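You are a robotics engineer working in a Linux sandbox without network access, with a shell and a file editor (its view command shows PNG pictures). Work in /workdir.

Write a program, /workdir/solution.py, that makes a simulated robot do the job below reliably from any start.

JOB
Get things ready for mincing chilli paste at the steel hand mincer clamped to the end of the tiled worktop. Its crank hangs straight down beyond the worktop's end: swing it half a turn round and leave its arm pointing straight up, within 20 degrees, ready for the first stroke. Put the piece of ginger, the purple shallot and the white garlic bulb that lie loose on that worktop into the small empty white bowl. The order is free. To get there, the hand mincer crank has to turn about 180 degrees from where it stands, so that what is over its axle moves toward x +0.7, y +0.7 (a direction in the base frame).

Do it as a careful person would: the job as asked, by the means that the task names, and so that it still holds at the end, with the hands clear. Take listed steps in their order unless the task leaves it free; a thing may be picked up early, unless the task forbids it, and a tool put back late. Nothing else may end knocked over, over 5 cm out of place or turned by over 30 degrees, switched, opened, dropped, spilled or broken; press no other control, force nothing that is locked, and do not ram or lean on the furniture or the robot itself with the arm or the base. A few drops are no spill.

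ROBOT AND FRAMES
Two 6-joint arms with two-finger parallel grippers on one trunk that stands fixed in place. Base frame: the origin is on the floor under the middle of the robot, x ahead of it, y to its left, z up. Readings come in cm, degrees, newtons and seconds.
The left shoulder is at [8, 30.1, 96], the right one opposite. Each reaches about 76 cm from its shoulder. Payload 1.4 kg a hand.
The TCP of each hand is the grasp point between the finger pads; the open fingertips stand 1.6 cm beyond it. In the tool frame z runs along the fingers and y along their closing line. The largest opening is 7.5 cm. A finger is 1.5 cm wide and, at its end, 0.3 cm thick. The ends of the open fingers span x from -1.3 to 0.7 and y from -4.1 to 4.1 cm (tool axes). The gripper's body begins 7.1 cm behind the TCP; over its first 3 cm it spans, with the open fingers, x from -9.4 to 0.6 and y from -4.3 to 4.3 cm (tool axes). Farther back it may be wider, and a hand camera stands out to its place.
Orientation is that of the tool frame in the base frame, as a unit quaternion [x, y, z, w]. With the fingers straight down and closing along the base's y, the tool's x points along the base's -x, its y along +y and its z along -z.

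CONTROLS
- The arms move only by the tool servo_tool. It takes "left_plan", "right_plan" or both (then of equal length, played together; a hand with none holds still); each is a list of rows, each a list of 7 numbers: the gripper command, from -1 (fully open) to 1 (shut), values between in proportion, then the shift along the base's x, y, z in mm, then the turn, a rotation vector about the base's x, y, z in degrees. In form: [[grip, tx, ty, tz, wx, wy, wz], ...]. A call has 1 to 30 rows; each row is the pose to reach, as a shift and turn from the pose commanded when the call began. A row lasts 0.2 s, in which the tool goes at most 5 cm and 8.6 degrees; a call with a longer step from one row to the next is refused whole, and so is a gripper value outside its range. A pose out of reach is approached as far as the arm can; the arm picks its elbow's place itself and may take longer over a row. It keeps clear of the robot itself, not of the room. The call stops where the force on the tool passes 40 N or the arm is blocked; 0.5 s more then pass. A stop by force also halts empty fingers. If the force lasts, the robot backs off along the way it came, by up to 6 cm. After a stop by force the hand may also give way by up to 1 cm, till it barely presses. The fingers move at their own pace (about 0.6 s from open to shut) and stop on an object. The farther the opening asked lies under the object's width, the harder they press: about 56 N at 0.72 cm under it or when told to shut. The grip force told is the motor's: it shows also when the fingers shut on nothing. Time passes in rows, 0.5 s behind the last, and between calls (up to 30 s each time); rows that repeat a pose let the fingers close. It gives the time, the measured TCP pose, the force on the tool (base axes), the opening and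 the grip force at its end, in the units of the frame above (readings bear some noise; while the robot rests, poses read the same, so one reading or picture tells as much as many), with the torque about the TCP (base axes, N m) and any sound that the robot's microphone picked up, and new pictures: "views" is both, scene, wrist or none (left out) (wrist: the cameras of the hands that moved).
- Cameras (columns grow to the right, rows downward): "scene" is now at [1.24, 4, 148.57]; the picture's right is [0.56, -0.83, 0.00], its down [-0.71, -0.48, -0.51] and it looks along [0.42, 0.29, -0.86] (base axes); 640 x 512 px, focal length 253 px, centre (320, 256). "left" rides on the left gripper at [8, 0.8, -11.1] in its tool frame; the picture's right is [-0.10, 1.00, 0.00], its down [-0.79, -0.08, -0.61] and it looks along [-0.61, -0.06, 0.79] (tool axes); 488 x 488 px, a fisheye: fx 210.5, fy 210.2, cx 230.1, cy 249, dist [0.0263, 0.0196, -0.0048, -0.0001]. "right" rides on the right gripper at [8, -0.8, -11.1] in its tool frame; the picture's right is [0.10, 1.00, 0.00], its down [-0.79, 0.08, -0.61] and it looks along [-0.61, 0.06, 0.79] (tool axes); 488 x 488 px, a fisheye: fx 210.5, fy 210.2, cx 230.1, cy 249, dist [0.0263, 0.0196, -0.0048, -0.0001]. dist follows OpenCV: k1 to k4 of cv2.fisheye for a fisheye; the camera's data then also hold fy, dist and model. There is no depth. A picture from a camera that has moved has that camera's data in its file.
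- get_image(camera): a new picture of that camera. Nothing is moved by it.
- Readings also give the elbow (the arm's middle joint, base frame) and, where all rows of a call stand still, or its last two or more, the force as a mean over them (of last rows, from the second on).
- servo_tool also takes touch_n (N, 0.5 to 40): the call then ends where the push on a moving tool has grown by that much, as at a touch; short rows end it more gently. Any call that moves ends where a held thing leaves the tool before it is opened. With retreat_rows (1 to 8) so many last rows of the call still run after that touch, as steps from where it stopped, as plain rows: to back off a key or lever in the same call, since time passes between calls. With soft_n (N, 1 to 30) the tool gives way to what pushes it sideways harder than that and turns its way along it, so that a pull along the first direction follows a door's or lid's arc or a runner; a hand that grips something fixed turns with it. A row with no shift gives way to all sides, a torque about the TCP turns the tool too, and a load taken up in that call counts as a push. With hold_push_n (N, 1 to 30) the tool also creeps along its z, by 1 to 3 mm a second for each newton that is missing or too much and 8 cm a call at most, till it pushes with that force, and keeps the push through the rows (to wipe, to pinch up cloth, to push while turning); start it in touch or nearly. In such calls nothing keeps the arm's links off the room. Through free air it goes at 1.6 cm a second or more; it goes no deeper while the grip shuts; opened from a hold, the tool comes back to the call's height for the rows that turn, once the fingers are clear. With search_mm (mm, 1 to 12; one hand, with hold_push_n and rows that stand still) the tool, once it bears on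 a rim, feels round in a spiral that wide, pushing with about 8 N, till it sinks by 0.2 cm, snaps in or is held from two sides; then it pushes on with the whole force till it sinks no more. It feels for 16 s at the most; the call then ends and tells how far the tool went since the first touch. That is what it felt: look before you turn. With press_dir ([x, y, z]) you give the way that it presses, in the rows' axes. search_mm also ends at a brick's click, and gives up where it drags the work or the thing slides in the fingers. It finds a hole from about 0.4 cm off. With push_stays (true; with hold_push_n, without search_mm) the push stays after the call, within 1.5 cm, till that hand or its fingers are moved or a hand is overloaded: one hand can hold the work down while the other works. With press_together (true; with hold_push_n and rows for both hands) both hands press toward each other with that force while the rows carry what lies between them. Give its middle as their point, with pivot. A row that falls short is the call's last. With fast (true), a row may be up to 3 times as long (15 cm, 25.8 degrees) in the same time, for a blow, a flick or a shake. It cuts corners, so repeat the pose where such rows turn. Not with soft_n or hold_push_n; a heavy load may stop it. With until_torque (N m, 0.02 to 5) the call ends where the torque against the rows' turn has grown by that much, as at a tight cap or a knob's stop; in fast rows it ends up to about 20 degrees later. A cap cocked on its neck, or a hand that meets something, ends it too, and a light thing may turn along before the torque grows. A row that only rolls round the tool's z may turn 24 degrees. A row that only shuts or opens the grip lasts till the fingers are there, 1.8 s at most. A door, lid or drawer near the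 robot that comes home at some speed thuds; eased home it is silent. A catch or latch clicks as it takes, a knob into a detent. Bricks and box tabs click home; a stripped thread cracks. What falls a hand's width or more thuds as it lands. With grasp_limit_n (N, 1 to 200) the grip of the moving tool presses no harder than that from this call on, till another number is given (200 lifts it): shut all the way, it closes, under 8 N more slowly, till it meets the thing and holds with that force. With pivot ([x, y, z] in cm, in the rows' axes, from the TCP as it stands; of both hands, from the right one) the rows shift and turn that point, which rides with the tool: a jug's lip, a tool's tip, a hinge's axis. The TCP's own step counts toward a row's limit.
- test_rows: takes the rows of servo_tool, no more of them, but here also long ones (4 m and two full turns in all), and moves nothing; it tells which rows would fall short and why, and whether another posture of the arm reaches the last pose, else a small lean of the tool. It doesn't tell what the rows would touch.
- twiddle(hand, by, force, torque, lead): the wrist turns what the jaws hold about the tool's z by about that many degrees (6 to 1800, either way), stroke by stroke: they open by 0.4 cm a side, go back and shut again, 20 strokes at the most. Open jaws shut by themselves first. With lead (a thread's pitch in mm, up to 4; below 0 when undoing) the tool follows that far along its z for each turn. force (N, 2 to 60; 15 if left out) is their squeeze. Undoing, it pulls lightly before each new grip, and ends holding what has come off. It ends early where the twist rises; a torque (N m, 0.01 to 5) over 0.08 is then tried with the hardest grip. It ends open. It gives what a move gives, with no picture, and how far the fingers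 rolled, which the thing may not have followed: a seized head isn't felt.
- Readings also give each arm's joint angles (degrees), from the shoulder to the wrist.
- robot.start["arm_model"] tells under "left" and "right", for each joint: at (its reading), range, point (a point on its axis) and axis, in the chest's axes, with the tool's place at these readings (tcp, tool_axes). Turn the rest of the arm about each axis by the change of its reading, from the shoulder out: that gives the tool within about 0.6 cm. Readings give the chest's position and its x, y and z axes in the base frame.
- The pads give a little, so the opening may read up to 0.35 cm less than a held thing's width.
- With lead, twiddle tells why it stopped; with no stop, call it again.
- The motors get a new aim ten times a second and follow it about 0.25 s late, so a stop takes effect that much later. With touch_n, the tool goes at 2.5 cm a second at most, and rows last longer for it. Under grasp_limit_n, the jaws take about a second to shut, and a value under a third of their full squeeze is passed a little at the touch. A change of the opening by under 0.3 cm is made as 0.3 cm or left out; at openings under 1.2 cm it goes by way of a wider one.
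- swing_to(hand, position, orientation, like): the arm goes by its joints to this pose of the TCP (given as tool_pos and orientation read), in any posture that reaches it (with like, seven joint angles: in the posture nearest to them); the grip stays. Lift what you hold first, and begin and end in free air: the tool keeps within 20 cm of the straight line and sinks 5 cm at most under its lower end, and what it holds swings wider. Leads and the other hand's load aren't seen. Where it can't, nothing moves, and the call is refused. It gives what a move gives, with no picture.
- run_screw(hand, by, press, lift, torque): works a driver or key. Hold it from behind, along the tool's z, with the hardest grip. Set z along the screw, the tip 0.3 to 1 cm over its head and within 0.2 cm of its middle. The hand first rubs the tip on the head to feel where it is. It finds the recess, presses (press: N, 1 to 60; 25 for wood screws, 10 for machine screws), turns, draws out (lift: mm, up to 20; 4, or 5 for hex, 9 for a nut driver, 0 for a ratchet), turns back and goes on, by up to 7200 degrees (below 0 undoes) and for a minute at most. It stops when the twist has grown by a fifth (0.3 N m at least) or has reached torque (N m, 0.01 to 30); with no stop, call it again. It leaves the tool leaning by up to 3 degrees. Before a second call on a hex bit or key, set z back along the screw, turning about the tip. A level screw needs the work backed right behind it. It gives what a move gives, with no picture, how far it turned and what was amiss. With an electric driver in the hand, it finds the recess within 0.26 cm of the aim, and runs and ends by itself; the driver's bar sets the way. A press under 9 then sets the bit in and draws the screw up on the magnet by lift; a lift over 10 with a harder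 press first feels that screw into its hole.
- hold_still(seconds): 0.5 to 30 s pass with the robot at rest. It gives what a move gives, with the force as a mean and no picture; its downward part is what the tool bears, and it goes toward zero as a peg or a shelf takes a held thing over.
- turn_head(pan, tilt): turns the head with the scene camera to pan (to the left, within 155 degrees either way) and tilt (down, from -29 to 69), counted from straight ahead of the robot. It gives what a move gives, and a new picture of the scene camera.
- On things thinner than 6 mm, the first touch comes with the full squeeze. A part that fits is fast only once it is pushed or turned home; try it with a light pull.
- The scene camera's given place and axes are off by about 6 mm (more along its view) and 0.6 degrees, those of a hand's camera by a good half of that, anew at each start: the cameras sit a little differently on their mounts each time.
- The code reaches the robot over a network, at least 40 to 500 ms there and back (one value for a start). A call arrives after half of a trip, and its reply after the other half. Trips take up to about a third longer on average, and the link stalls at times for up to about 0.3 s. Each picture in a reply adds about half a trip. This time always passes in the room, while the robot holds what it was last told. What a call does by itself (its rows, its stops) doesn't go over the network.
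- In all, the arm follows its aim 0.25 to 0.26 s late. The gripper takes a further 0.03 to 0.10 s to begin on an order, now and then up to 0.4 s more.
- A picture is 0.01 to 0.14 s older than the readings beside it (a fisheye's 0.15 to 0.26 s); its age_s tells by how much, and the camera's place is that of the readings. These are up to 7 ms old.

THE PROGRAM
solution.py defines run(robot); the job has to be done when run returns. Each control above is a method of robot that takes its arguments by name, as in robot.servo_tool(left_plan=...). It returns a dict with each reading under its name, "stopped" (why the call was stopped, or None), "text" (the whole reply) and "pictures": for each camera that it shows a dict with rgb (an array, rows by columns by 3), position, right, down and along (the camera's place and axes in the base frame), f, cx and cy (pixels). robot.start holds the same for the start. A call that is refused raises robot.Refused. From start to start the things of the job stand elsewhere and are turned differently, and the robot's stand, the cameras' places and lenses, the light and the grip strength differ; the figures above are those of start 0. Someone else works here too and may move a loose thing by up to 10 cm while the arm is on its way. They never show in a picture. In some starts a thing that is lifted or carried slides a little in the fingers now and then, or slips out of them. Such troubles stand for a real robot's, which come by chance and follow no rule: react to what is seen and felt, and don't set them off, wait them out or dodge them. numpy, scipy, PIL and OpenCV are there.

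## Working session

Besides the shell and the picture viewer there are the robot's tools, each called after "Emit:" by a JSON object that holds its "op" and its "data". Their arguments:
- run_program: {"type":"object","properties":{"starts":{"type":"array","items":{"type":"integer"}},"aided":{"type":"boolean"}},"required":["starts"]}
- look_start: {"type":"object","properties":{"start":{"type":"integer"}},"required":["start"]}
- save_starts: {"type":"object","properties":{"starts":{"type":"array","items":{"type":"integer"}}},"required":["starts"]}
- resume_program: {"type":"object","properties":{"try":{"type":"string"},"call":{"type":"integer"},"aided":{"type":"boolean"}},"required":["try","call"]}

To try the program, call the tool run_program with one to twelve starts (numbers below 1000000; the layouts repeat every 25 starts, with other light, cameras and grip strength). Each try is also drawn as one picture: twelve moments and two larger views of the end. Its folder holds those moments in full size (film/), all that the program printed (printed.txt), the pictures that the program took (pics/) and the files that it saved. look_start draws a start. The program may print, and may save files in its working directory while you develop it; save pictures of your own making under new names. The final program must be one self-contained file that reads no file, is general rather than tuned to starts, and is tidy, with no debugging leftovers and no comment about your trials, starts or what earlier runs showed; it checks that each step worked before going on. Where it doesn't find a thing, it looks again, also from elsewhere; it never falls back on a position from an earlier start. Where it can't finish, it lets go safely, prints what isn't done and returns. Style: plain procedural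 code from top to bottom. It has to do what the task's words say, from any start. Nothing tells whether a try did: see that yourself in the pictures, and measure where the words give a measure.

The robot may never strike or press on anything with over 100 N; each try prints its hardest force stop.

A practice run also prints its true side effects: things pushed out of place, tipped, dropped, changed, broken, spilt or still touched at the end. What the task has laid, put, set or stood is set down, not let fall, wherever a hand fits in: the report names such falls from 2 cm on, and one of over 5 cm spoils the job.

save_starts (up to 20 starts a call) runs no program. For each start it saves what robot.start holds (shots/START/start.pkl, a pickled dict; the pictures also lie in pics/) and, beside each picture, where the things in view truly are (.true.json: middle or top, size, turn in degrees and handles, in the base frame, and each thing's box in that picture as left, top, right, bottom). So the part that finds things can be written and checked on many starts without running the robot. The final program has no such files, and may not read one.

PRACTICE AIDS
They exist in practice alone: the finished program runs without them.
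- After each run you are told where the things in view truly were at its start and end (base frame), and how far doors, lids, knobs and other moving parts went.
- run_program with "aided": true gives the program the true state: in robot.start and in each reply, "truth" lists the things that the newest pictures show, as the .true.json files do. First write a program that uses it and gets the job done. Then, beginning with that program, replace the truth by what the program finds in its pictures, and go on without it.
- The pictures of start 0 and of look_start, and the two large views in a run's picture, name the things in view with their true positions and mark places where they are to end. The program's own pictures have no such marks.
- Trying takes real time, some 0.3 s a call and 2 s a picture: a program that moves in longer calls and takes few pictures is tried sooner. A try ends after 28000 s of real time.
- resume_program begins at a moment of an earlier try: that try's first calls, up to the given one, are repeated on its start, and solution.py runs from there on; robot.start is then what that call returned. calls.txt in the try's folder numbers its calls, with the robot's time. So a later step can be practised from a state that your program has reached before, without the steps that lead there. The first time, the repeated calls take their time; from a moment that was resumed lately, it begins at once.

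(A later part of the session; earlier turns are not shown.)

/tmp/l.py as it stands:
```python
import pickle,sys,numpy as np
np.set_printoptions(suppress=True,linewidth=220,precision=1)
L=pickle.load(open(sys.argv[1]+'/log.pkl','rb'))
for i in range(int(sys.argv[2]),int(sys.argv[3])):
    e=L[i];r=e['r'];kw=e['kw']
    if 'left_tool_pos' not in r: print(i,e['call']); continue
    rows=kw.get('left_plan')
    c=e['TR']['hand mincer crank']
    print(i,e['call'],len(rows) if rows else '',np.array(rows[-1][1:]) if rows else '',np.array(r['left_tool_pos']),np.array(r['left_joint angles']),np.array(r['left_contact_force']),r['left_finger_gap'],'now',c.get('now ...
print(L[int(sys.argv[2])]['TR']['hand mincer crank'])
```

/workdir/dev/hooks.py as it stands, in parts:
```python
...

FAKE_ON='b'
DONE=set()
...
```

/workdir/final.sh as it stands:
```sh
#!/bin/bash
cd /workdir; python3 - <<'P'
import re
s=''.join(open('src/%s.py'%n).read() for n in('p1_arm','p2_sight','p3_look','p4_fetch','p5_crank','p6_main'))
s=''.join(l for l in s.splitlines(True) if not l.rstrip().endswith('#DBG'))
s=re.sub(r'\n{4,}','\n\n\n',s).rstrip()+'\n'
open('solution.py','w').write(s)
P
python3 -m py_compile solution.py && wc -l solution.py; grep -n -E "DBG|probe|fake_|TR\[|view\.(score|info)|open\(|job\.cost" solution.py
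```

```bash
cd /workdir; for s in 2062 70012 2012 2064; do grep "^crank\|grip" runs/049_start$s/dbg.txt; done;  python3 /tmp/l.py runs/049_start70012 140 166
```

```text
  grip 18 True (0.91, 0.0) [ 0.19 -0.05 -0.14]
  grip 13 True (0.73, 0.0) [-0.01 -0.07 -0.01]
  grip 7 True (0.69, 0.0) [ 0.17 -0.05 -0.01]
crank 180.7 seen 181 true 180.0 7(7):2.0/0.3 15(15):2.6/0.3 23(22):2.9/0.3 29(28):3.1/0.1 36(35):3.8/0.0 43(42):4.4/-0.1 50(49):4.7/-0.3 56(55):5.2/-0.3 60(61):4.0/-0.6 67(67):4.7/-0.7 73(73):4.9/-0.8 80(79):5.1/-0.8 90(89):5.3/-0.5 99(99):5.1/-0.5 110(110):4.9/-0.5 120(120):4.7/-0.4 129(129):4.4/-0.3 138(138):4.3/-0.4 147(147):4.1/-0.4 155(155):4.1/-0.5 162(162):4.0/-0.5 170(170):4.2/-0.5 177(177):4.4/-0.5 181(180):4.7/-0.5
  grip 18 True (0.91, 0.0) [ 0.21 -0.08  0.04]
  grip 13 True (0.73, 0.0) [ 0.05 -0.07  0.14]
  grip 7 True (0.69, 0.0) [ 0.14 -0.06  0.13]
crank 181.1 seen 179 true 180.2 7(7):2.0/0.2 15(14):2.4/0.2 22(21):2.8/0.1 29(28):3.5/0.1 36(35):4.0/-0.1 43(41):4.6/-0.2 49(48):5.0/-0.4 56(54):5.5/-0.4 62(60):5.8/-0.5 66(67):4.0/-0.9 73(72):4.6/-0.8 79(78):4.8/-0.8 83(83):4.0/-0.9 89(88):4.5/-0.8 96(95):4.7/-0.8 104(103):4.8/-0.8 112(111):4.8/-0.6 122(121):4.8/-0.6 131(130):4.6/-0.6 139(139):4.5/-0.6 147(147):4.4/-0.7 155(155):4.4/-0.7 162(162):4.5/-0.7 169(169):4.7/-0.7 177(176):5.2/-0.6 181(180):5.5/-0.6
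  grip 18 True (0.94, 0.0) [ 0.07 -0.17 -0.02]
  grip 13 True (0.76, 0.0) [-0.29 -0.1   0.16]
  grip 7 True (0.7, 0.0) [-0.01 -0.07  0.08]
crank 181.7 seen 180 true 180.5 8(8):2.0/0.1 15(15):2.2/0.1 23(22):2.8/0.1 30(28):3.1/0.1 36(35):3.4/-0.1 43(41):4.2/-0.1 48(46):4.8/-0.3 55(53):5.5/-0.5 62(60):5.7/-0.5 67(67):4.0/-0.8 72(72):4.5/-0.8 79(78):4.8/-0.9 87(86):5.0/-0.7 96(96):5.0/-0.8 105(104):4.8/-0.8 113(112):4.8/-0.7 123(122):4.7/-0.7 132(131):4.6/-0.6 141(141):4.4/-0.6 150(149):4.2/-0.7 157(157):4.2/-0.7 164(164):4.4/-0.7 172(171):4.5/-0.7 179(178):4.9/-0.7 182(180):5.1/-0.6
  grip 18 True (0.96, 0.0) [0.1  0.05 0.27]
  grip 13 True (0.76, 0.0) [-0.57  0.14  0.6 ]
  grip 7 True (0.65, 0.0) [-0.27  0.18  0.51]
crank 180.7 seen 179 true 179.0 7(7):2.0/-0.2 14(14):2.4/-0.2 22(21):3.1/-0.3 30(28):3.8/-0.3 36(34):3.9/-0.3 43(41):4.5/-0.5 49(48):5.0/-0.6 56(54):5.5/-0.7 62(61):5.9/-0.8 69(68):6.1/-1.0 76(75):6.4/-1.0 87(86):6.5/-0.9 98(97):6.2/-0.8 110(108):5.8/-0.7 120(119):5.4/-0.8 129(128):5.2/-0.7 137(137):5.1/-0.7 145(144):5.0/-0.8 153(152):5.0/-0.9 160(159):5.1/-0.8 166(166):5.4/-0.8 174(173):5.8/-0.7 181(179):6.1/-0.7
140 get_image
141 servo_tool 6 [ 46.   47.5 -23.9   0.4   0.1   0.1] [68.3 52.8 80.3] [-17.1  69.3   0.   85.4 -49.4 116.3 102.8] [-5.8 -2.2  3.4] 7.5 now 0.0 
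142 servo_tool 2 [-1.   0.3 -6.4  0.   0.   0. ] [68.2 52.8 79.6] [-17.1  70.2   0.   84.9 -49.4 116.3 102.8] [-5.2 -1.9  5. ] 7.5 now 0.0 
143 servo_tool 4 [0. 0. 0. 0. 0. 0.] [68.2 52.9 79.5] [-17.1  70.5   0.   84.7 -49.5 116.3 102.7] [-2.  -1.1  1.1] 2.1 now -0.0 
144 servo_tool 3 [ -8.4 -17.4   3.8  -0.3   0.5  -0.9] [67.5 51.6 79.6] [-16.2  68.6   0.   88.8 -51.5 116.6 102.9] [ 5.1  3.5 -3.1] 2.08 now 7.0 
145 servo_tool 2 [ -8.4 -10.6   6.1  -0.   -0.6  -0.1] [66.5 50.6 79.9] [-15.5  66.2   0.   93.3 -53.  116.9 103.5] [ 7.6  2.9 -5.8] 2.08 now 14.5 
146 servo_tool 2 [-8.  -9.9  9.2  0.  -0.8 -0.1] [65.5 49.6 80.3] [-14.6  64.3   0.   97.5 -55.7 117.8 103.6] [ 5.1  2.  -3.2] 2.1 now 21.4 
147 servo_tool 2 [-7.1 -9.9 12.   0.  -1.1 -0.1] [64.7 48.7 81. ] [-13.8  61.9   0.  101.5 -57.1 118.6 104. ] [ 5.7  2.2 -3.7] 2.1 now 28.1 
148 servo_tool 2 [-6.3 -8.1 14.5  0.  -1.3  0. ] [63.8 47.9 81.7] [-13.   59.3   0.  105.1 -57.8 119.3 104.4] [ 6.9  2.5 -5.9] 2.11 now 34.7 
149 servo_tool 2 [-5.7 -7.5 16.6  0.  -1.5  0. ] [63.  47.1 82.5] [-12.2  56.7   0.  108.5 -58.5 119.9 104.9] [ 4.9  3.  -6.4] 2.13 now 41.2 
150 servo_tool 3 [-5.2 -6.3 17.7  0.  -1.5  0.1] [62.4 46.4 83.5] [-11.5  54.    0.  111.5 -58.4 120.4 105.2] [ 3.2  3.5 -6.6] 2.14 now 47.5 
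151 servo_tool 2 [-4.6 -5.1 18.3 -0.  -1.5  0.2] [61.7 45.7 84.5] [-10.8  51.2   0.  114.1 -58.3 121.3 105.6] [ 6.2  3.1 -8.9] 2.16 now 54.0 
152 servo_tool 2 [-4.4 -3.9 18.8 -0.  -1.4  0.3] [61.2 45.2 85.6] [-10.2  48.2   0.  116.3 -56.9 122.  106.1] [ 2.7  2.1 -8.7] 2.18 now 60.4 
153 servo_tool 2 [-3.4 -2.5 18.6 -0.  -1.3  0.3] [60.7 44.9 86.4] [ -9.8  45.8   0.  118.  -55.7 122.6 106.3] [ 1.9  0.2 -0.8] 2.18 now 66.7 STOP
154 swing_to   [60.7 44.9 86.3] [ -9.8  45.9   0.  118.  -55.8 122.6 106.2] [ 2.4  1.1 -1.7] 2.18 now 66.7 
155 servo_tool 6 [ 6.7 -3.4 57.3  0.7 -7.9  0.3] [60.5 44.5 87.6] [ -9.3  43.2   0.  119.2 -54.4 123.  106.6] [ 3.7  1.  -7.7] 2.19 now 71.9 
156 servo_tool 2 [-1.9 -0.5 17.5  0.  -0.8  0.3] [60.2 44.4 88.8] [ -9.2  40.5   0.  120.  -52.4 123.1 106.7] [ 2.1  1.3 -8.1] 2.19 now 78.2 
157 servo_tool 2 [-0.8  0.7 16.6  0.  -0.8  0.3] [60.1 44.3 89.5] [ -9.1  38.4   0.  120.3 -49.5 123.1 106.9] [ 1.3  1.  -2. ] 2.21 now 83.5 STOP
158 swing_to   [60.1 44.3 89.5] [ -9.2  38.5   0.  120.3 -49.5 123.  107. ] [-0.6  0.5 -0.5] 2.21 now 83.4 
159 servo_tool 7 [ 8.3  3.1 63.3  1.3 -9.4  1. ] [60.1 44.3 90.7] [ -9.   36.8   0.  120.4 -48.7 123.4 107.1] [ 2.3  0.  -6.7] 2.19 now 87.9 
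160 servo_tool 2 [ 0.9  2.6 15.   0.1 -0.7  0.3] [60.1 44.4 92.1] [ -9.   34.7   0.  120.3 -47.4 123.6 106.7] [ 1.1  0.8 -8.5] 2.19 now 95.1 
161 servo_tool 2 [ 1.2  3.6 15.5  0.1 -0.2  0.3] [60.2 44.6 93.6] [ -9.3  32.5   0.  119.6 -44.6 123.5 106.6] [-4.5 -1.  -7.2] 2.19 now 102.8 
162 servo_tool 2 [ 2.   4.8 14.7  0.1  0.   0.3] [60.6 45.1 95.1] [ -9.6  31.    0.  117.7 -41.7 123.8 106.4] [-3.9 -1.1 -5.2] 2.19 now 111.2 
163 servo_tool 2 [ 4.2  7.3 12.6  0.2  0.4  0.3] [61.2 45.8 96.8] [-10.3  29.9   0.  115.2 -39.  123.3 105.7] [-1.1 -1.3 -6.1] 2.18 now 121.2 
164 servo_tool 2 [ 6.3  9.5 10.3  0.1  1.1  0.2] [62.  46.5 98.2] [-11.3  29.4   0.  111.7 -34.8 122.1 105.4] [-3.2 -1.5 -4.7] 2.18 now 130.2 
165 servo_tool 2 [ 7.4 10.1  6.8  0.1  1.   0.1] [62.8 47.4 99.3] [-12.2  29.4   0.  107.9 -30.6 121.1 105.1] [-3.8 -1.7 -4.3] 2.18 now 138.9 
{'name': 'hand mincer crank', 'centre': [69.0, 49.8, 79.6], 'handles': [[67.6, 51.2, 77.4]], 'moves': 'turns', 'axis': [-0.71, 0.71, 0.0], 'pivot': [72.4, 46.4, 88.4], 'now': 0.0, 'shut_open': [0.0, 360.0]}
```

```bash
cd /workdir; sed -i "s/^FAKE_ON='b'/FAKE_ON=''/" dev/hooks.py; ./final.sh; awk 'length>120{print FILENAME": "FNR}' solution.py; python3 -m pyflakes solution.py 2>&1 | head; cp solution.py dev/final_d.py; rm -rf dev/src_final_d; cp -r src dev/src_final_d; sed -n 160,620p solution.py
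```

```text
1397 solution.py
python3.13: No module named pyflakes
def set_gap(job, hand, gap, **options):
    """Open or shut the fingers while the arm stands, and tell the gap that they come to."""
    arm = job.arms[hand]
    arm.gap = float(np.clip(gap, 0, FULL_GAP))
    play(job, hand, [arm.aim], rest=3, **options)
    return job.reading[hand + "_finger_gap"]


# ---------------------------------------------------------------- shapes

WORKTOP = 73.9
TO_WALL = np.array([1.0, 1.0, 0.0]) / np.sqrt(2)
OFF_END = np.cross(UP, TO_WALL)
ROOM_AXES = np.array([TO_WALL, OFF_END, UP])

# Tint is log(red / green) and log(green / blue) against the worktop's. Level is the height over the
# worktop of the middle that is tracked: the rim's for a dish. Length is that of the axis of a long thing.
KINDS = {
    "bowl": SimpleNamespace(tint=(0.027, 0.058), radius=5.9, level=5.55, height=5.6, length=0.0, dish=True),
    "plate": SimpleNamespace(tint=(-0.80, 0.42), radius=10.0, level=2.2, height=2.4, length=0.0, dish=True),
    "ginger": SimpleNamespace(tint=(0.25, 0.41), radius=1.6, level=1.3, height=2.7, length=5.2, dish=False),
    "garlic": SimpleNamespace(tint=(0.065, 0.055), radius=2.1, level=1.7, height=3.7, length=0.0, dish=False),
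    "shallot": SimpleNamespace(tint=(0.40, 0.15), radius=1.4, level=1.4, height=3.1, length=0.0, dish=False),
    "grip": SimpleNamespace(tint=(0.27, 0.33), radius=1.2, level=3.5, height=4.7, length=6.3, dish=False),
}
LOOSE = ("ginger", "garlic", "shallot")
PALE = ("bowl", "garlic")  # these are lost in glare, the others show through it


def unit(vectors):
    """The vectors, scaled to length 1."""
    return vectors / np.linalg.norm(vectors, axis=-1, keepdims=True)


def box_points(xs, ys, zs):
    """All triples of these values."""
    return np.stack(np.meshgrid(xs, ys, zs), -1).reshape(-1, 3)


def finger_points(gap, side):
    """Points on one finger, in the tool frame."""
    points = []
    for z in np.linspace(1.6, -6.2, 11):
        back = np.interp(z, [-6.2, -5, -4, -2, 0, 1.6], [-9.6, -9.5, -7.2, -4.2, -2.0, -0.6])
        thick = np.interp(z, [-5.8, 1.6], [2.4, 0.3])
        points.append(box_points(np.linspace(back, 0.65, 4), side * (gap / 2 + np.array([0, thick])), z))
    return np.vstack(points)


def hand_parts(gap):
    """Points on the two fingers, the body with its motor and the camera, in the tool frame."""
    body = np.vstack([box_points(np.linspace(-9.4, 0.6, 5), np.linspace(-4.6, 4.6, 7), [-6.8, -10]),
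                      box_points([-7.6, -1.2], [-3.2, 0, 3.2], [-13, -17, -22])])
    camera = box_points([3, 5.5, 7.4, 10.3], [-2.2, 0, 2.2], [-10.6, -13.6])
    return finger_points(gap, -1), finger_points(gap, 1), body, camera


def thing_points(name, middle, axis):
    """Points on a loose thing: a ball, drawn out along its axis if it is long."""
    kind = KINDS[name]
    ball = unit(np.delete(box_points(*[[-1.0, 0.0, 1.0]] * 3), 13, 0))
    if not kind.length:
        return middle + kind.radius * ball
    stations = [(-0.62, 0.5), (-0.3, 0.75), (0.0, 0.95), (0.3, 0.75), (0.62, 0.5)]
    return np.vstack([middle + at * kind.length * axis + size * kind.radius * ball for at, size in stations])


# ---------------------------------------------------------------- pictures

def to_pixels(lens, points):
    """Pixels of points that are given in the camera's frame."""
    x, y, z = np.moveaxis(points, -1, 0)
    if lens.get("model") == "fisheye":
        radial = np.hypot(x, y) + 1e-9
        angle = np.arctan2(radial, z)
        scale = angle * np.polyval([*lens["dist"][::-1], 1], angle ** 2) / radial
    else:
        scale = 1 / np.maximum(z, 1e-3)
    return np.stack([lens["cx"] + lens["f"] * scale * x, lens["cy"] + lens.get("fy", lens["f"]) * scale * y], -1)


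def to_rays(lens, pixels):
    """Unit rays of pixels, in the camera's frame."""
    x, y = (pixels[..., 0] - lens["cx"]) / lens["f"], (pixels[..., 1] - lens["cy"]) / lens.get("fy", lens["f"])
    if lens.get("model") != "fisheye":
        return unit(np.stack([x, y, np.ones_like(x)], -1))
    angle = radial = np.hypot(x, y) + 1e-9
    for _ in range(10):
        angle = radial / np.polyval([*lens["dist"][::-1], 1], angle ** 2)
    return np.stack([x * np.sin(angle) / radial, y * np.sin(angle) / radial, np.cos(angle)], -1)


def told_camera(picture):
    """A camera's place and orientation as the robot tells them."""
    axes = np.array([picture["right"], picture["down"], picture["along"]], float).T
    return np.array(picture["position"], float), Rotation.from_matrix(axes)


def sample(view, image, points):
    """An image's values where these points in the room appear; nan outside of it."""
    seen = to_pixels(view.lens, (points - view.place) @ view.turn.as_matrix()).astype(np.float32)
    return cv2.remap(image, seen, None, cv2.INTER_LINEAR, borderValue=(np.nan,) * 4)


def grid_around(middle, reach, step, axes=np.eye(3)[:2]):
    """A square grid of points in the plane of two axes; level if they are left out."""
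    steps = np.arange(-round(reach / step), round(reach / step) + 1) * step
    return middle + steps[None, :, None] * axes[0] + steps[:, None, None] * axes[1]


def meet_plane(view, ray, point, normal=UP):
    """Where a ray of the camera meets the plane through a point."""
    direction = view.turn.apply(ray)
    return view.place + direction * ((point - view.place) @ normal) / (direction @ normal)


def hidden_by_hand(job, hand, lens):
    """The pixels of a hand's camera that show the hand, what it holds or the black border."""
    arm = job.arms[hand]
    parts = list(hand_parts(job.reading[hand + "_finger_gap"])[:3])
    if arm.load is not None:
        parts.append(arm.load.points)
    errors = job.errors[hand]
    turn = (arm.mount_turn * Rotation.from_rotvec(errors[:3], degrees=True)).as_matrix()
    hidden = np.ones(lens["rgb"].shape[:2], np.uint8)
    cv2.circle(hidden, (round(lens["cx"]), round(lens["cy"])), round(1.15 * lens["f"]), 0, -1)
    for part in parts:
        pixels = to_pixels(lens, (part - arm.mount - arm.mount_turn.apply(errors[3:6])) @ turn)
        cv2.fillConvexPoly(hidden, cv2.convexHull(pixels.round().astype(np.int32)), 1)
    return cv2.dilate(hidden, cv2.getStructuringElement(cv2.MORPH_ELLIPSE, (11, 11))) > 0


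def colours_of(rgb, hidden):
    """Tint and log brightness of each pixel. Thin highlights are filled in; wide glare and hidden pixels are nan."""
    red, green, blue = np.moveaxis(np.log(rgb.astype(np.float32) + 6), -1, 0)
    usable = ((rgb.max(2) < 253) | (rgb.min(2) < 200)).astype(np.float32)[..., None]
    total = cv2.GaussianBlur(np.dstack([red - green, green - blue, green, np.ones_like(green)]) * usable, (0, 0), 0.7)
    colour = total[..., :3] / np.maximum(total[..., 3:], 1e-6)
    colour[hidden | (total[..., 3] < 0.1)] = np.nan
    return colour


def make_view(job, camera, picture):
    """Work a picture up: its colours and the camera's orientation in the room."""
    rgb = np.asarray(picture["rgb"])
    view = SimpleNamespace(camera=camera, lens=picture, sights={}, joints=None)
    hidden = np.zeros(rgb.shape[:2], bool)
    if camera in job.arms:
        arm = job.arms[camera]
        place, turn = told_camera(picture)
        turn = turn * arm.mount_turn.inv()
        view.joints = joints_for(camera, place - turn.apply(arm.mount), turn)
        hidden = hidden_by_hand(job, camera, picture)
        if job.reading[camera + "_finger_gap"] > FULL_GAP - 0.05:
            arm.brightest = np.maximum(arm.brightest, rgb[..., 1].astype(np.float32))
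            arm.tips = find_fingertips(arm, picture)
    view.colour = colours_of(rgb, hidden)
    view.washed = np.isnan(view.colour[..., 2]) & ~hidden
    places, turns = camera_poses(job, camera, [view], job.errors[camera])
    view.place, view.turn = places[0], turns[0]
    view.room_turn, view.room_weight = align_with_room(view, hidden)
    view.turn = view.room_turn
    job.views.append(view)
    return view


def find_fingertips(arm, lens):
    """Pairs of an open fingertip in the tool frame and its ray, from what has stayed dark in all pictures."""
    found = []
    for side in (-1, 1):
        tip = np.array([0.65, side * (FULL_GAP / 2 + 0.2), 1.6])
        corner = (to_pixels(lens, arm.mount_turn.inv().apply(tip - arm.mount)) - 18).round().astype(int)
        patch = arm.brightest[corner[1]:corner[1] + 48, corner[0]:corner[0] + 37]
        patch = cv2.resize(patch, None, fx=4, fy=4, interpolation=cv2.INTER_LINEAR)
        dark, bright = np.percentile(patch[-24:], 10), np.percentile(patch[:64], 40)
        labels = cv2.connectedComponents((patch < (dark + bright) / 2).astype(np.uint8))[1]
        rows, columns = np.nonzero(labels == labels[-1, patch[-1].argmin()])
        top, end = rows.min(), columns[rows < rows.min() + 12]
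        around = patch[max(top - 24, 0):max(top - 8, 1), max(end.min() - 12, 0):end.max() + 12]
        if bright > 1.6 * dark and top > 12 and np.ptp(end) < 32 and around.min() > 0.4 * dark + 0.6 * bright:
            found.append((tip, to_rays(lens, corner + np.array([end.mean(), top]) / 4 - [0.4, 1.0])))
    return found


def align_with_room(view, hidden):
    """The camera's orientation at which straight edges run along the room's axes, and how well it is known."""
    gray = cv2.cvtColor(np.ascontiguousarray(view.lens["rgb"]), cv2.COLOR_RGB2GRAY)
    segments = cv2.createLineSegmentDetector().detect(gray)[0]
    ends = np.zeros((0, 2, 2)) if segments is None else segments.reshape(-1, 2, 2).astype(float)
    length = np.linalg.norm(ends[:, 0] - ends[:, 1], axis=1)
    column, row = np.clip(ends.mean(1), 0, np.array(gray.shape[::-1]) - 1).astype(int).T
    keep = (length > 10) & ~hidden[row, column]
    rays, length = to_rays(view.lens, ends[keep]), length[keep]
    normals, middles = unit(np.cross(rays[:, 0], rays[:, 1])), unit(rays.sum(1))
    turn, each = view.turn, np.arange(len(length))
    for spread in (6, 5, 4, 3, 2, 1.5, 1, 0.7, 0.5, 0.5, 0.5):
        across = normals @ turn.as_matrix().T
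        lever = np.sqrt(np.maximum(1 - (middles @ turn.as_matrix().T @ ROOM_AXES.T) ** 2, 0)) + 1e-3
        misses = np.degrees(across @ ROOM_AXES.T) / lever
        axis = np.abs(misses).argmin(1)
        miss, lever = misses[each, axis], lever[each, axis]
        variance = spread ** 2 + (20 / length) ** 2
        weight = np.minimum(length, 60) / 20 / variance / (1 + miss ** 2 / variance) ** 2 * (lever > 0.25)
        slopes = np.cross(across, ROOM_AXES[axis]) / lever[:, None]
        information = (slopes.T * weight) @ slopes + np.eye(3) / 25
        pull = (slopes.T * weight) @ miss + (turn * view.turn.inv()).as_rotvec(degrees=True) / 25
        turn = Rotation.from_rotvec(-np.linalg.solve(information, pull), degrees=True) * turn
    covariance = 2 * np.linalg.inv(information) + 0.25 ** 2 * np.eye(3)
    return turn, np.linalg.cholesky(np.linalg.inv(covariance)).T


# ---------------------------------------------------------------- finding things

def ground_colour(view, middle, reach):
    """The commonest pale colour round a place: the worktop's, or the wall's behind the crank. White in full glare."""
    colours = sample(view, view.colour, grid_around(middle, reach, reach / 40)).reshape(-1, 3)
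    colours = colours[np.abs(colours[:, :2]).max(1) < 0.25]
    if len(colours) < 100:
        return np.array([0, 0, np.log(255)], np.float32)
    colours = colours[colours[:, 2] > np.percentile(colours[:, 2], 85) - 0.45]
    seeds = colours[::len(colours) // 150 + 1]
    close = np.linalg.norm(colours[None, :, :2] - seeds[:, None, :2], axis=2) < 0.022
    return np.median(colours[close[close.sum(1).argmax()]], 0)


def against_ground(view, middle, reach):
    """A view's colours against that of the ground round a place. Glare counts as ground."""
    colour = view.colour - ground_colour(view, middle, reach)
    colour[view.washed] = 0
    return colour


def likeness(colour, tint):
    """From 0 for the ground's colour and for strange ones to 1 for this tint."""
    tint = np.array(tint, np.float32)
    size = np.linalg.norm(tint)
    along = colour[..., :2] @ tint / size ** 2
    across = (colour[..., 0] * tint[1] - colour[..., 1] * tint[0]) / size ** 2
    width = 0.3 * np.abs(along) + 0.03 / size
    return np.clip(along, 0, 1) / (1 + (across / width) ** 4) / (1 + (along / 2.2) ** 8)


def bare(colour):
    """1 where the worktop itself shows."""
    plain = (np.linalg.norm(colour[..., :2], axis=-1) < 0.045) & (colour[..., 2] > -0.8)
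    return np.where(np.isnan(colour[..., 2]), np.nan, plain).astype(np.float32)


def mean_within(image, inner, outer):
    """The mean of the known values in a ring round each cell, and the share of them that is known."""
    span = np.arange(-int(outer), int(outer) + 1)
    distance = np.hypot(*np.meshgrid(span, span))
    ring = ((distance >= inner) & (distance <= outer)).astype(np.float32)
    known, total = (cv2.filter2D(layer.astype(np.float32), -1, ring / ring.sum(), borderType=cv2.BORDER_CONSTANT)
                    for layer in (~np.isnan(image), np.nan_to_num(image)))
    return total / np.maximum(known, 0.05), known


def search(view, colour, like, name, middle, reach, allowed):
    """The level place within reach of a middle that looks most like the thing, and how much so, up to 1."""
    kind = KINDS[name]
    step = min(kind.radius / 5, 0.5)
    points = grid_around(middle, reach + 2.6 * kind.radius, step)
    seen = sample(view, like, points)
    inner = (1.15 if kind.dish else 1.6) * kind.radius / step
    inside, known = mean_within(seen, 0, (0.95 if kind.dish else 0.8) * kind.radius / step)
    score = (inside - mean_within(seen, inner, inner + 1.5 / step)[0]) * np.minimum(known / 0.6, 1)
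    if allowed is None:
        score *= np.minimum(mean_within(bare(sample(view, colour, points)), inner, inner + 1.5 / step)[0] / 0.3, 1)
    else:
        score *= allowed(points)
    score[np.linalg.norm(points - middle, axis=2) > reach] = 0
    best = np.unravel_index(score.argmax(), score.shape)
    return points[best], score[best]


def facing_axes(view, middle):
    """Two axes at right angles to the line of sight to a place."""
    sight = unit(middle - view.place)
    first = unit(np.cross(sight, view.turn.apply([0, 1, 0])))
    return np.array([first, np.cross(sight, first)])


def fit_outline(view, like, name, middle):
    """Fit a circle to a round thing's outline. Gives its middle and how many cm that may be off, or None."""
    kind = KINDS[name]
    axes = np.eye(3)[:2] if kind.dish else facing_axes(view, middle)
    angles = np.linspace(0, 2 * np.pi, 48, endpoint=False)
    spokes = np.c_[np.cos(angles), np.sin(angles)]
    radius = kind.radius
    for _ in range(3):
        radii = radius + min(0.8 * radius, 2.2) * np.linspace(-1, 1, 41)
        along = sample(view, like, middle + radii[None, :, None] * (spokes @ axes)[:, None])
        windows = np.lib.stride_tricks.sliding_window_view(along, 13, axis=1)
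        drop = np.nan_to_num(windows @ np.array([1, 2, 3, 4, 4, 3, 0, -3, -4, -4, -3, -2, -1]) / 17, nan=-1)
        at = drop[:, 1:-1].argmax(1) + 1
        before, best, after = (drop[np.arange(48), at + shift] for shift in (-1, 0, 1))
        good = (best > 0.25) & (np.minimum(before, after) > -1) & (best >= np.maximum(before, after))
        if kind.dish:
            sight = middle + radius * spokes @ axes - view.place
            good &= np.sum(sight[:, :2] * spokes, 1) > 0.25 * sight[:, 2]
        if good.sum() < 13:
            return None
        edges = radii[at[good] + 6, None] * spokes[good]
        noise = 0.04 + 0.7 * np.linalg.norm(middle - view.place) / view.lens["f"]
        slack = 0.03 * kind.radius if kind.dish else 0.15 * kind.radius

        def misfit(circle):
            off_circle = np.linalg.norm(edges - circle[:2], axis=1) - circle[2]
            return np.r_[off_circle / noise, 2 * (circle[2] - kind.radius) / slack]

        fit = least_squares(misfit, [0, 0, radius], loss="cauchy")
        middle, radius = middle + fit.x[:2] @ axes, fit.x[2]
    agree = np.abs(fit.fun[:-1]) < 2.5
    if agree.sum() < 13 or abs(radius / kind.radius - 1) > (0.15 if kind.dish else 0.3):
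        return None
    slopes = np.vstack([np.c_[spokes[good][agree], np.ones(agree.sum())] / noise / 2, [0, 0, 1 / slack]])
    return middle, np.sqrt(np.linalg.eigvalsh(np.linalg.inv(slopes.T @ slopes)[:2, :2])[-1]), None


def fit_blob(view, like, name, middle):
    """The middle of a long thing's patch, how many cm that may be off and its level axis, or None."""
    kind = KINDS[name]
    points = grid_around(middle, 8, 0.1, facing_axes(view, middle))
    seen = sample(view, like, points)
    patch = cv2.morphologyEx((seen > 0.45).astype(np.uint8), cv2.MORPH_CLOSE, np.ones((5, 5), np.uint8))
    labels = cv2.connectedComponents(patch)[1]
    patch = labels == np.bincount(labels[70:91, 70:91].ravel(), minlength=2)[1:].argmax() + 1
    area = patch.sum() * 0.01 / (2 * kind.radius * (kind.length + kind.radius))
    rim = (cv2.dilate(patch.astype(np.uint8), np.ones((5, 5), np.uint8)) > 0) & ~patch
    if not 0.25 < area < 1.6 or np.isnan(seen[rim]).mean() > 0.12:
        return None
    rays = points[patch] - view.place
    sight = rays.mean(0)
    level = rays[:, :2] * ((middle[2] - view.place[2]) / rays[:, 2:])
    spread = np.cov(level.T) - np.outer(sight[:2], sight[:2]) / sight[2] ** 2 * (kind.height - kind.level) ** 2 / 5
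    axis = np.r_[np.linalg.eigh(spread)[1][:, 1], 0]
    # The nearer end looks larger, so the middle is taken in the plane through the axis.
    normal = sight - (sight @ axis) * axis
    depth = np.clip((sight @ normal) / (rays @ normal), 0.7, 1.4)
    centre = view.place + np.average(rays * depth[:, None], 0, depth ** 3)
    return centre, 0.15 + 3 * np.isnan(seen[rim]).mean(), axis


def spot(view, name, middle, reach, allowed=None, bowl=None):
    """Look for a thing near a place, on the bare worktop unless a test of places or a bowl round it is given.

    Gives its ray, the ray's doubt in degrees, its place, its axis and its score, or None.
    """
    kind = KINDS[name]
    if bowl is None:
        colour, tint = against_ground(view, middle, max(reach, 10) + 1.5 * kind.radius), kind.tint
    else:
        colour, tint = against_ground(view, bowl, 4), np.subtract(kind.tint, KINDS["bowl"].tint)
    like = likeness(colour, tint)
    if name in PALE:
        like[view.washed] = np.nan
    if kind.dish:
        like[colour[..., 0] > 0.11] = np.nan  # what lies in a dish tells nothing about the dish
    rough, score = search(view, colour, like, name, middle, reach, allowed)
    if score < (0.55 if allowed is None else 0.4):
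        return None
    fit = (fit_blob if kind.length else fit_outline)(view, like, name, rough)
    if fit is None:
        return None
    centre, doubt, axis = fit
    ray = view.turn.inv().apply(unit(centre - view.place))
    doubt = np.hypot(0.25, np.degrees(np.hypot(doubt, 0.08) / np.linalg.norm(centre - view.place)))
    return SimpleNamespace(ray=ray, doubt=doubt, place=meet_plane(view, ray, middle), axis=axis, score=score)


# ---------------------------------------------------------------- calibration

TIP_DOUBT = 0.25  # degrees by which a fingertip's ray may be off
# How far off each camera's turn and place on its mount and the six joints of its arm may be.
ERROR_SPREAD = {
    "scene": np.array([0.6, 0.6, 0.6, 0.45, 0.45, 0.8, 1, 1, 1, 1, 1, 1]),
    "left": np.array([0.35, 0.35, 0.35, 0.3, 0.3, 0.6, 0.6, 0.6, 1.2, 3, 2, 2.5]),
    "right": np.array([0.35, 0.35, 0.35, 0.3, 0.3, 0.6, 0.6, 0.6, 1.2, 3, 2, 2.5]),
}


def camera_poses(job, camera, views, errors):
    """Where a camera truly was at these views, given its errors."""
    if camera in job.arms:
        arm = job.arms[camera]
        places, turns = offset_pose(camera, np.array([view.joints for view in views]), errors[6:])
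        places, turns = places + turns.apply(arm.mount), turns * arm.mount_turn
    else:
        places, turns = zip(*[told_camera(view.lens) for view in views])
        places, turns = np.array(places), Rotation.concatenate(turns)
    return places + turns.apply(errors[3:6]), turns * Rotation.from_rotvec(errors[:3], degrees=True)


def calibrate(job):
    """Fit the errors of cameras and joints, and the landmarks' places, to all that has been seen."""
    groups = []
    for camera in ERROR_SPREAD:
        views = [view for view in job.views if view.camera == camera]
        sights = [(k, mark, sight.ray, sight.doubt)
                  for k, view in enumerate(views) for mark, sight in view.sights.items()]
        tips = job.arms[camera].tips if camera in job.arms else []
        if views:
            groups.append((camera, views, Rotation.concatenate([view.room_turn.inv() for view in views]),
                           np.array([view.room_weight for view in views]),
                           [np.array(column) for column in zip(*sights)], np.array(tips)))
    first = np.array([mark.first for mark in job.marks]).reshape(-1, 3)
    cut = 12 * len(groups)

    def misfit(guess):
        marks = guess[cut:].reshape(-1, 3)
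        parts = [(marks - first) / [30, 30, 0.25]]
        for (camera, views, from_room, weights, sights, tips), errors in zip(groups, guess[:cut].reshape(-1, 12)):
            places, turns = camera_poses(job, camera, views, errors)
            parts += [errors / ERROR_SPREAD[camera] / 2,
                      np.einsum("nij,nj->ni", weights, (turns * from_room).as_rotvec(degrees=True)) / 2]
            if sights:
                k, mark, rays, doubts = sights
                parts.append(np.degrees(turns[k].apply(rays) - unit(marks[mark] - places[k])) / doubts[:, None] / 2)
            if len(tips):
                arm = job.arms[camera]
                seen = Rotation.from_rotvec(errors[:3], degrees=True).apply(tips[:, 1])
                due = unit(arm.mount_turn.inv().apply(tips[:, 0] - arm.mount) - errors[3:6])
                parts.append(np.degrees(seen - due) / TIP_DOUBT / 2)
        return np.concatenate([part.ravel() for part in parts])

    guess = np.concatenate([job.errors[group[0]] for group in groups] + [mark.place for mark in job.marks])
    guess = least_squares(misfit, guess, loss="soft_l1", max_nfev=12, ftol=1e-3).x
    guess = least_squares(misfit, guess, loss="cauchy", max_nfev=8, ftol=1e-3).x
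    for mark, place in zip(job.marks, guess[cut:].reshape(-1, 3)):
        mark.place = place
    for (camera, views, *_), errors in zip(groups, guess[:cut].reshape(-1, 12)):
        job.errors[camera] = errors
        if camera in job.arms:
            job.arms[camera].offsets = errors[6:]
        for view, place, turn in zip(views, *camera_poses(job, camera, views, errors)):
            view.place, view.turn = place, turn


def sight_miss(job, view, name, sight):
    """How far the ray of a sight passes by the thing's landmark."""
    return np.linalg.norm(np.cross(job.marks[job.things[name].mark].place - view.place, view.turn.apply(sight.ray)))


def note_sight(job, view, name, sight, still_within=1.5):
    """Enter a sight of a thing. A thing that is new or has been moved becomes a new landmark."""
    thing = job.things.get(name)
    if thing is None or sight_miss(job, view, name, sight) > still_within:
        job.marks.append(SimpleNamespace(first=sight.place, place=sight.place))
        thing = job.things[name] = SimpleNamespace(mark=len(job.marks) - 1, axis=None)
    thing.place, thing.axis = sight.place, sight.axis
    view.sights[thing.mark] = sight


# ---------------------------------------------------------------- looking round

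SAFE_LEVEL = WORKTOP + 7.6  # over the bowl's rim
PARKED = {"left": ([31.0, 37.5, 99.0], 15), "right": ([29.0, -35.0, 99.0], 0)}  # place and heading
WITHIN_REACH = np.array([50.0, 5.0, WORKTOP]), 36  # middle and radius of what is searched on the worktop
HEAD_AIMS = [(10, 54), (-5, 58), (22, 50)]
# Reach, height over the worktop, lean and roll of the hand for the views that calibrate an arm.
```

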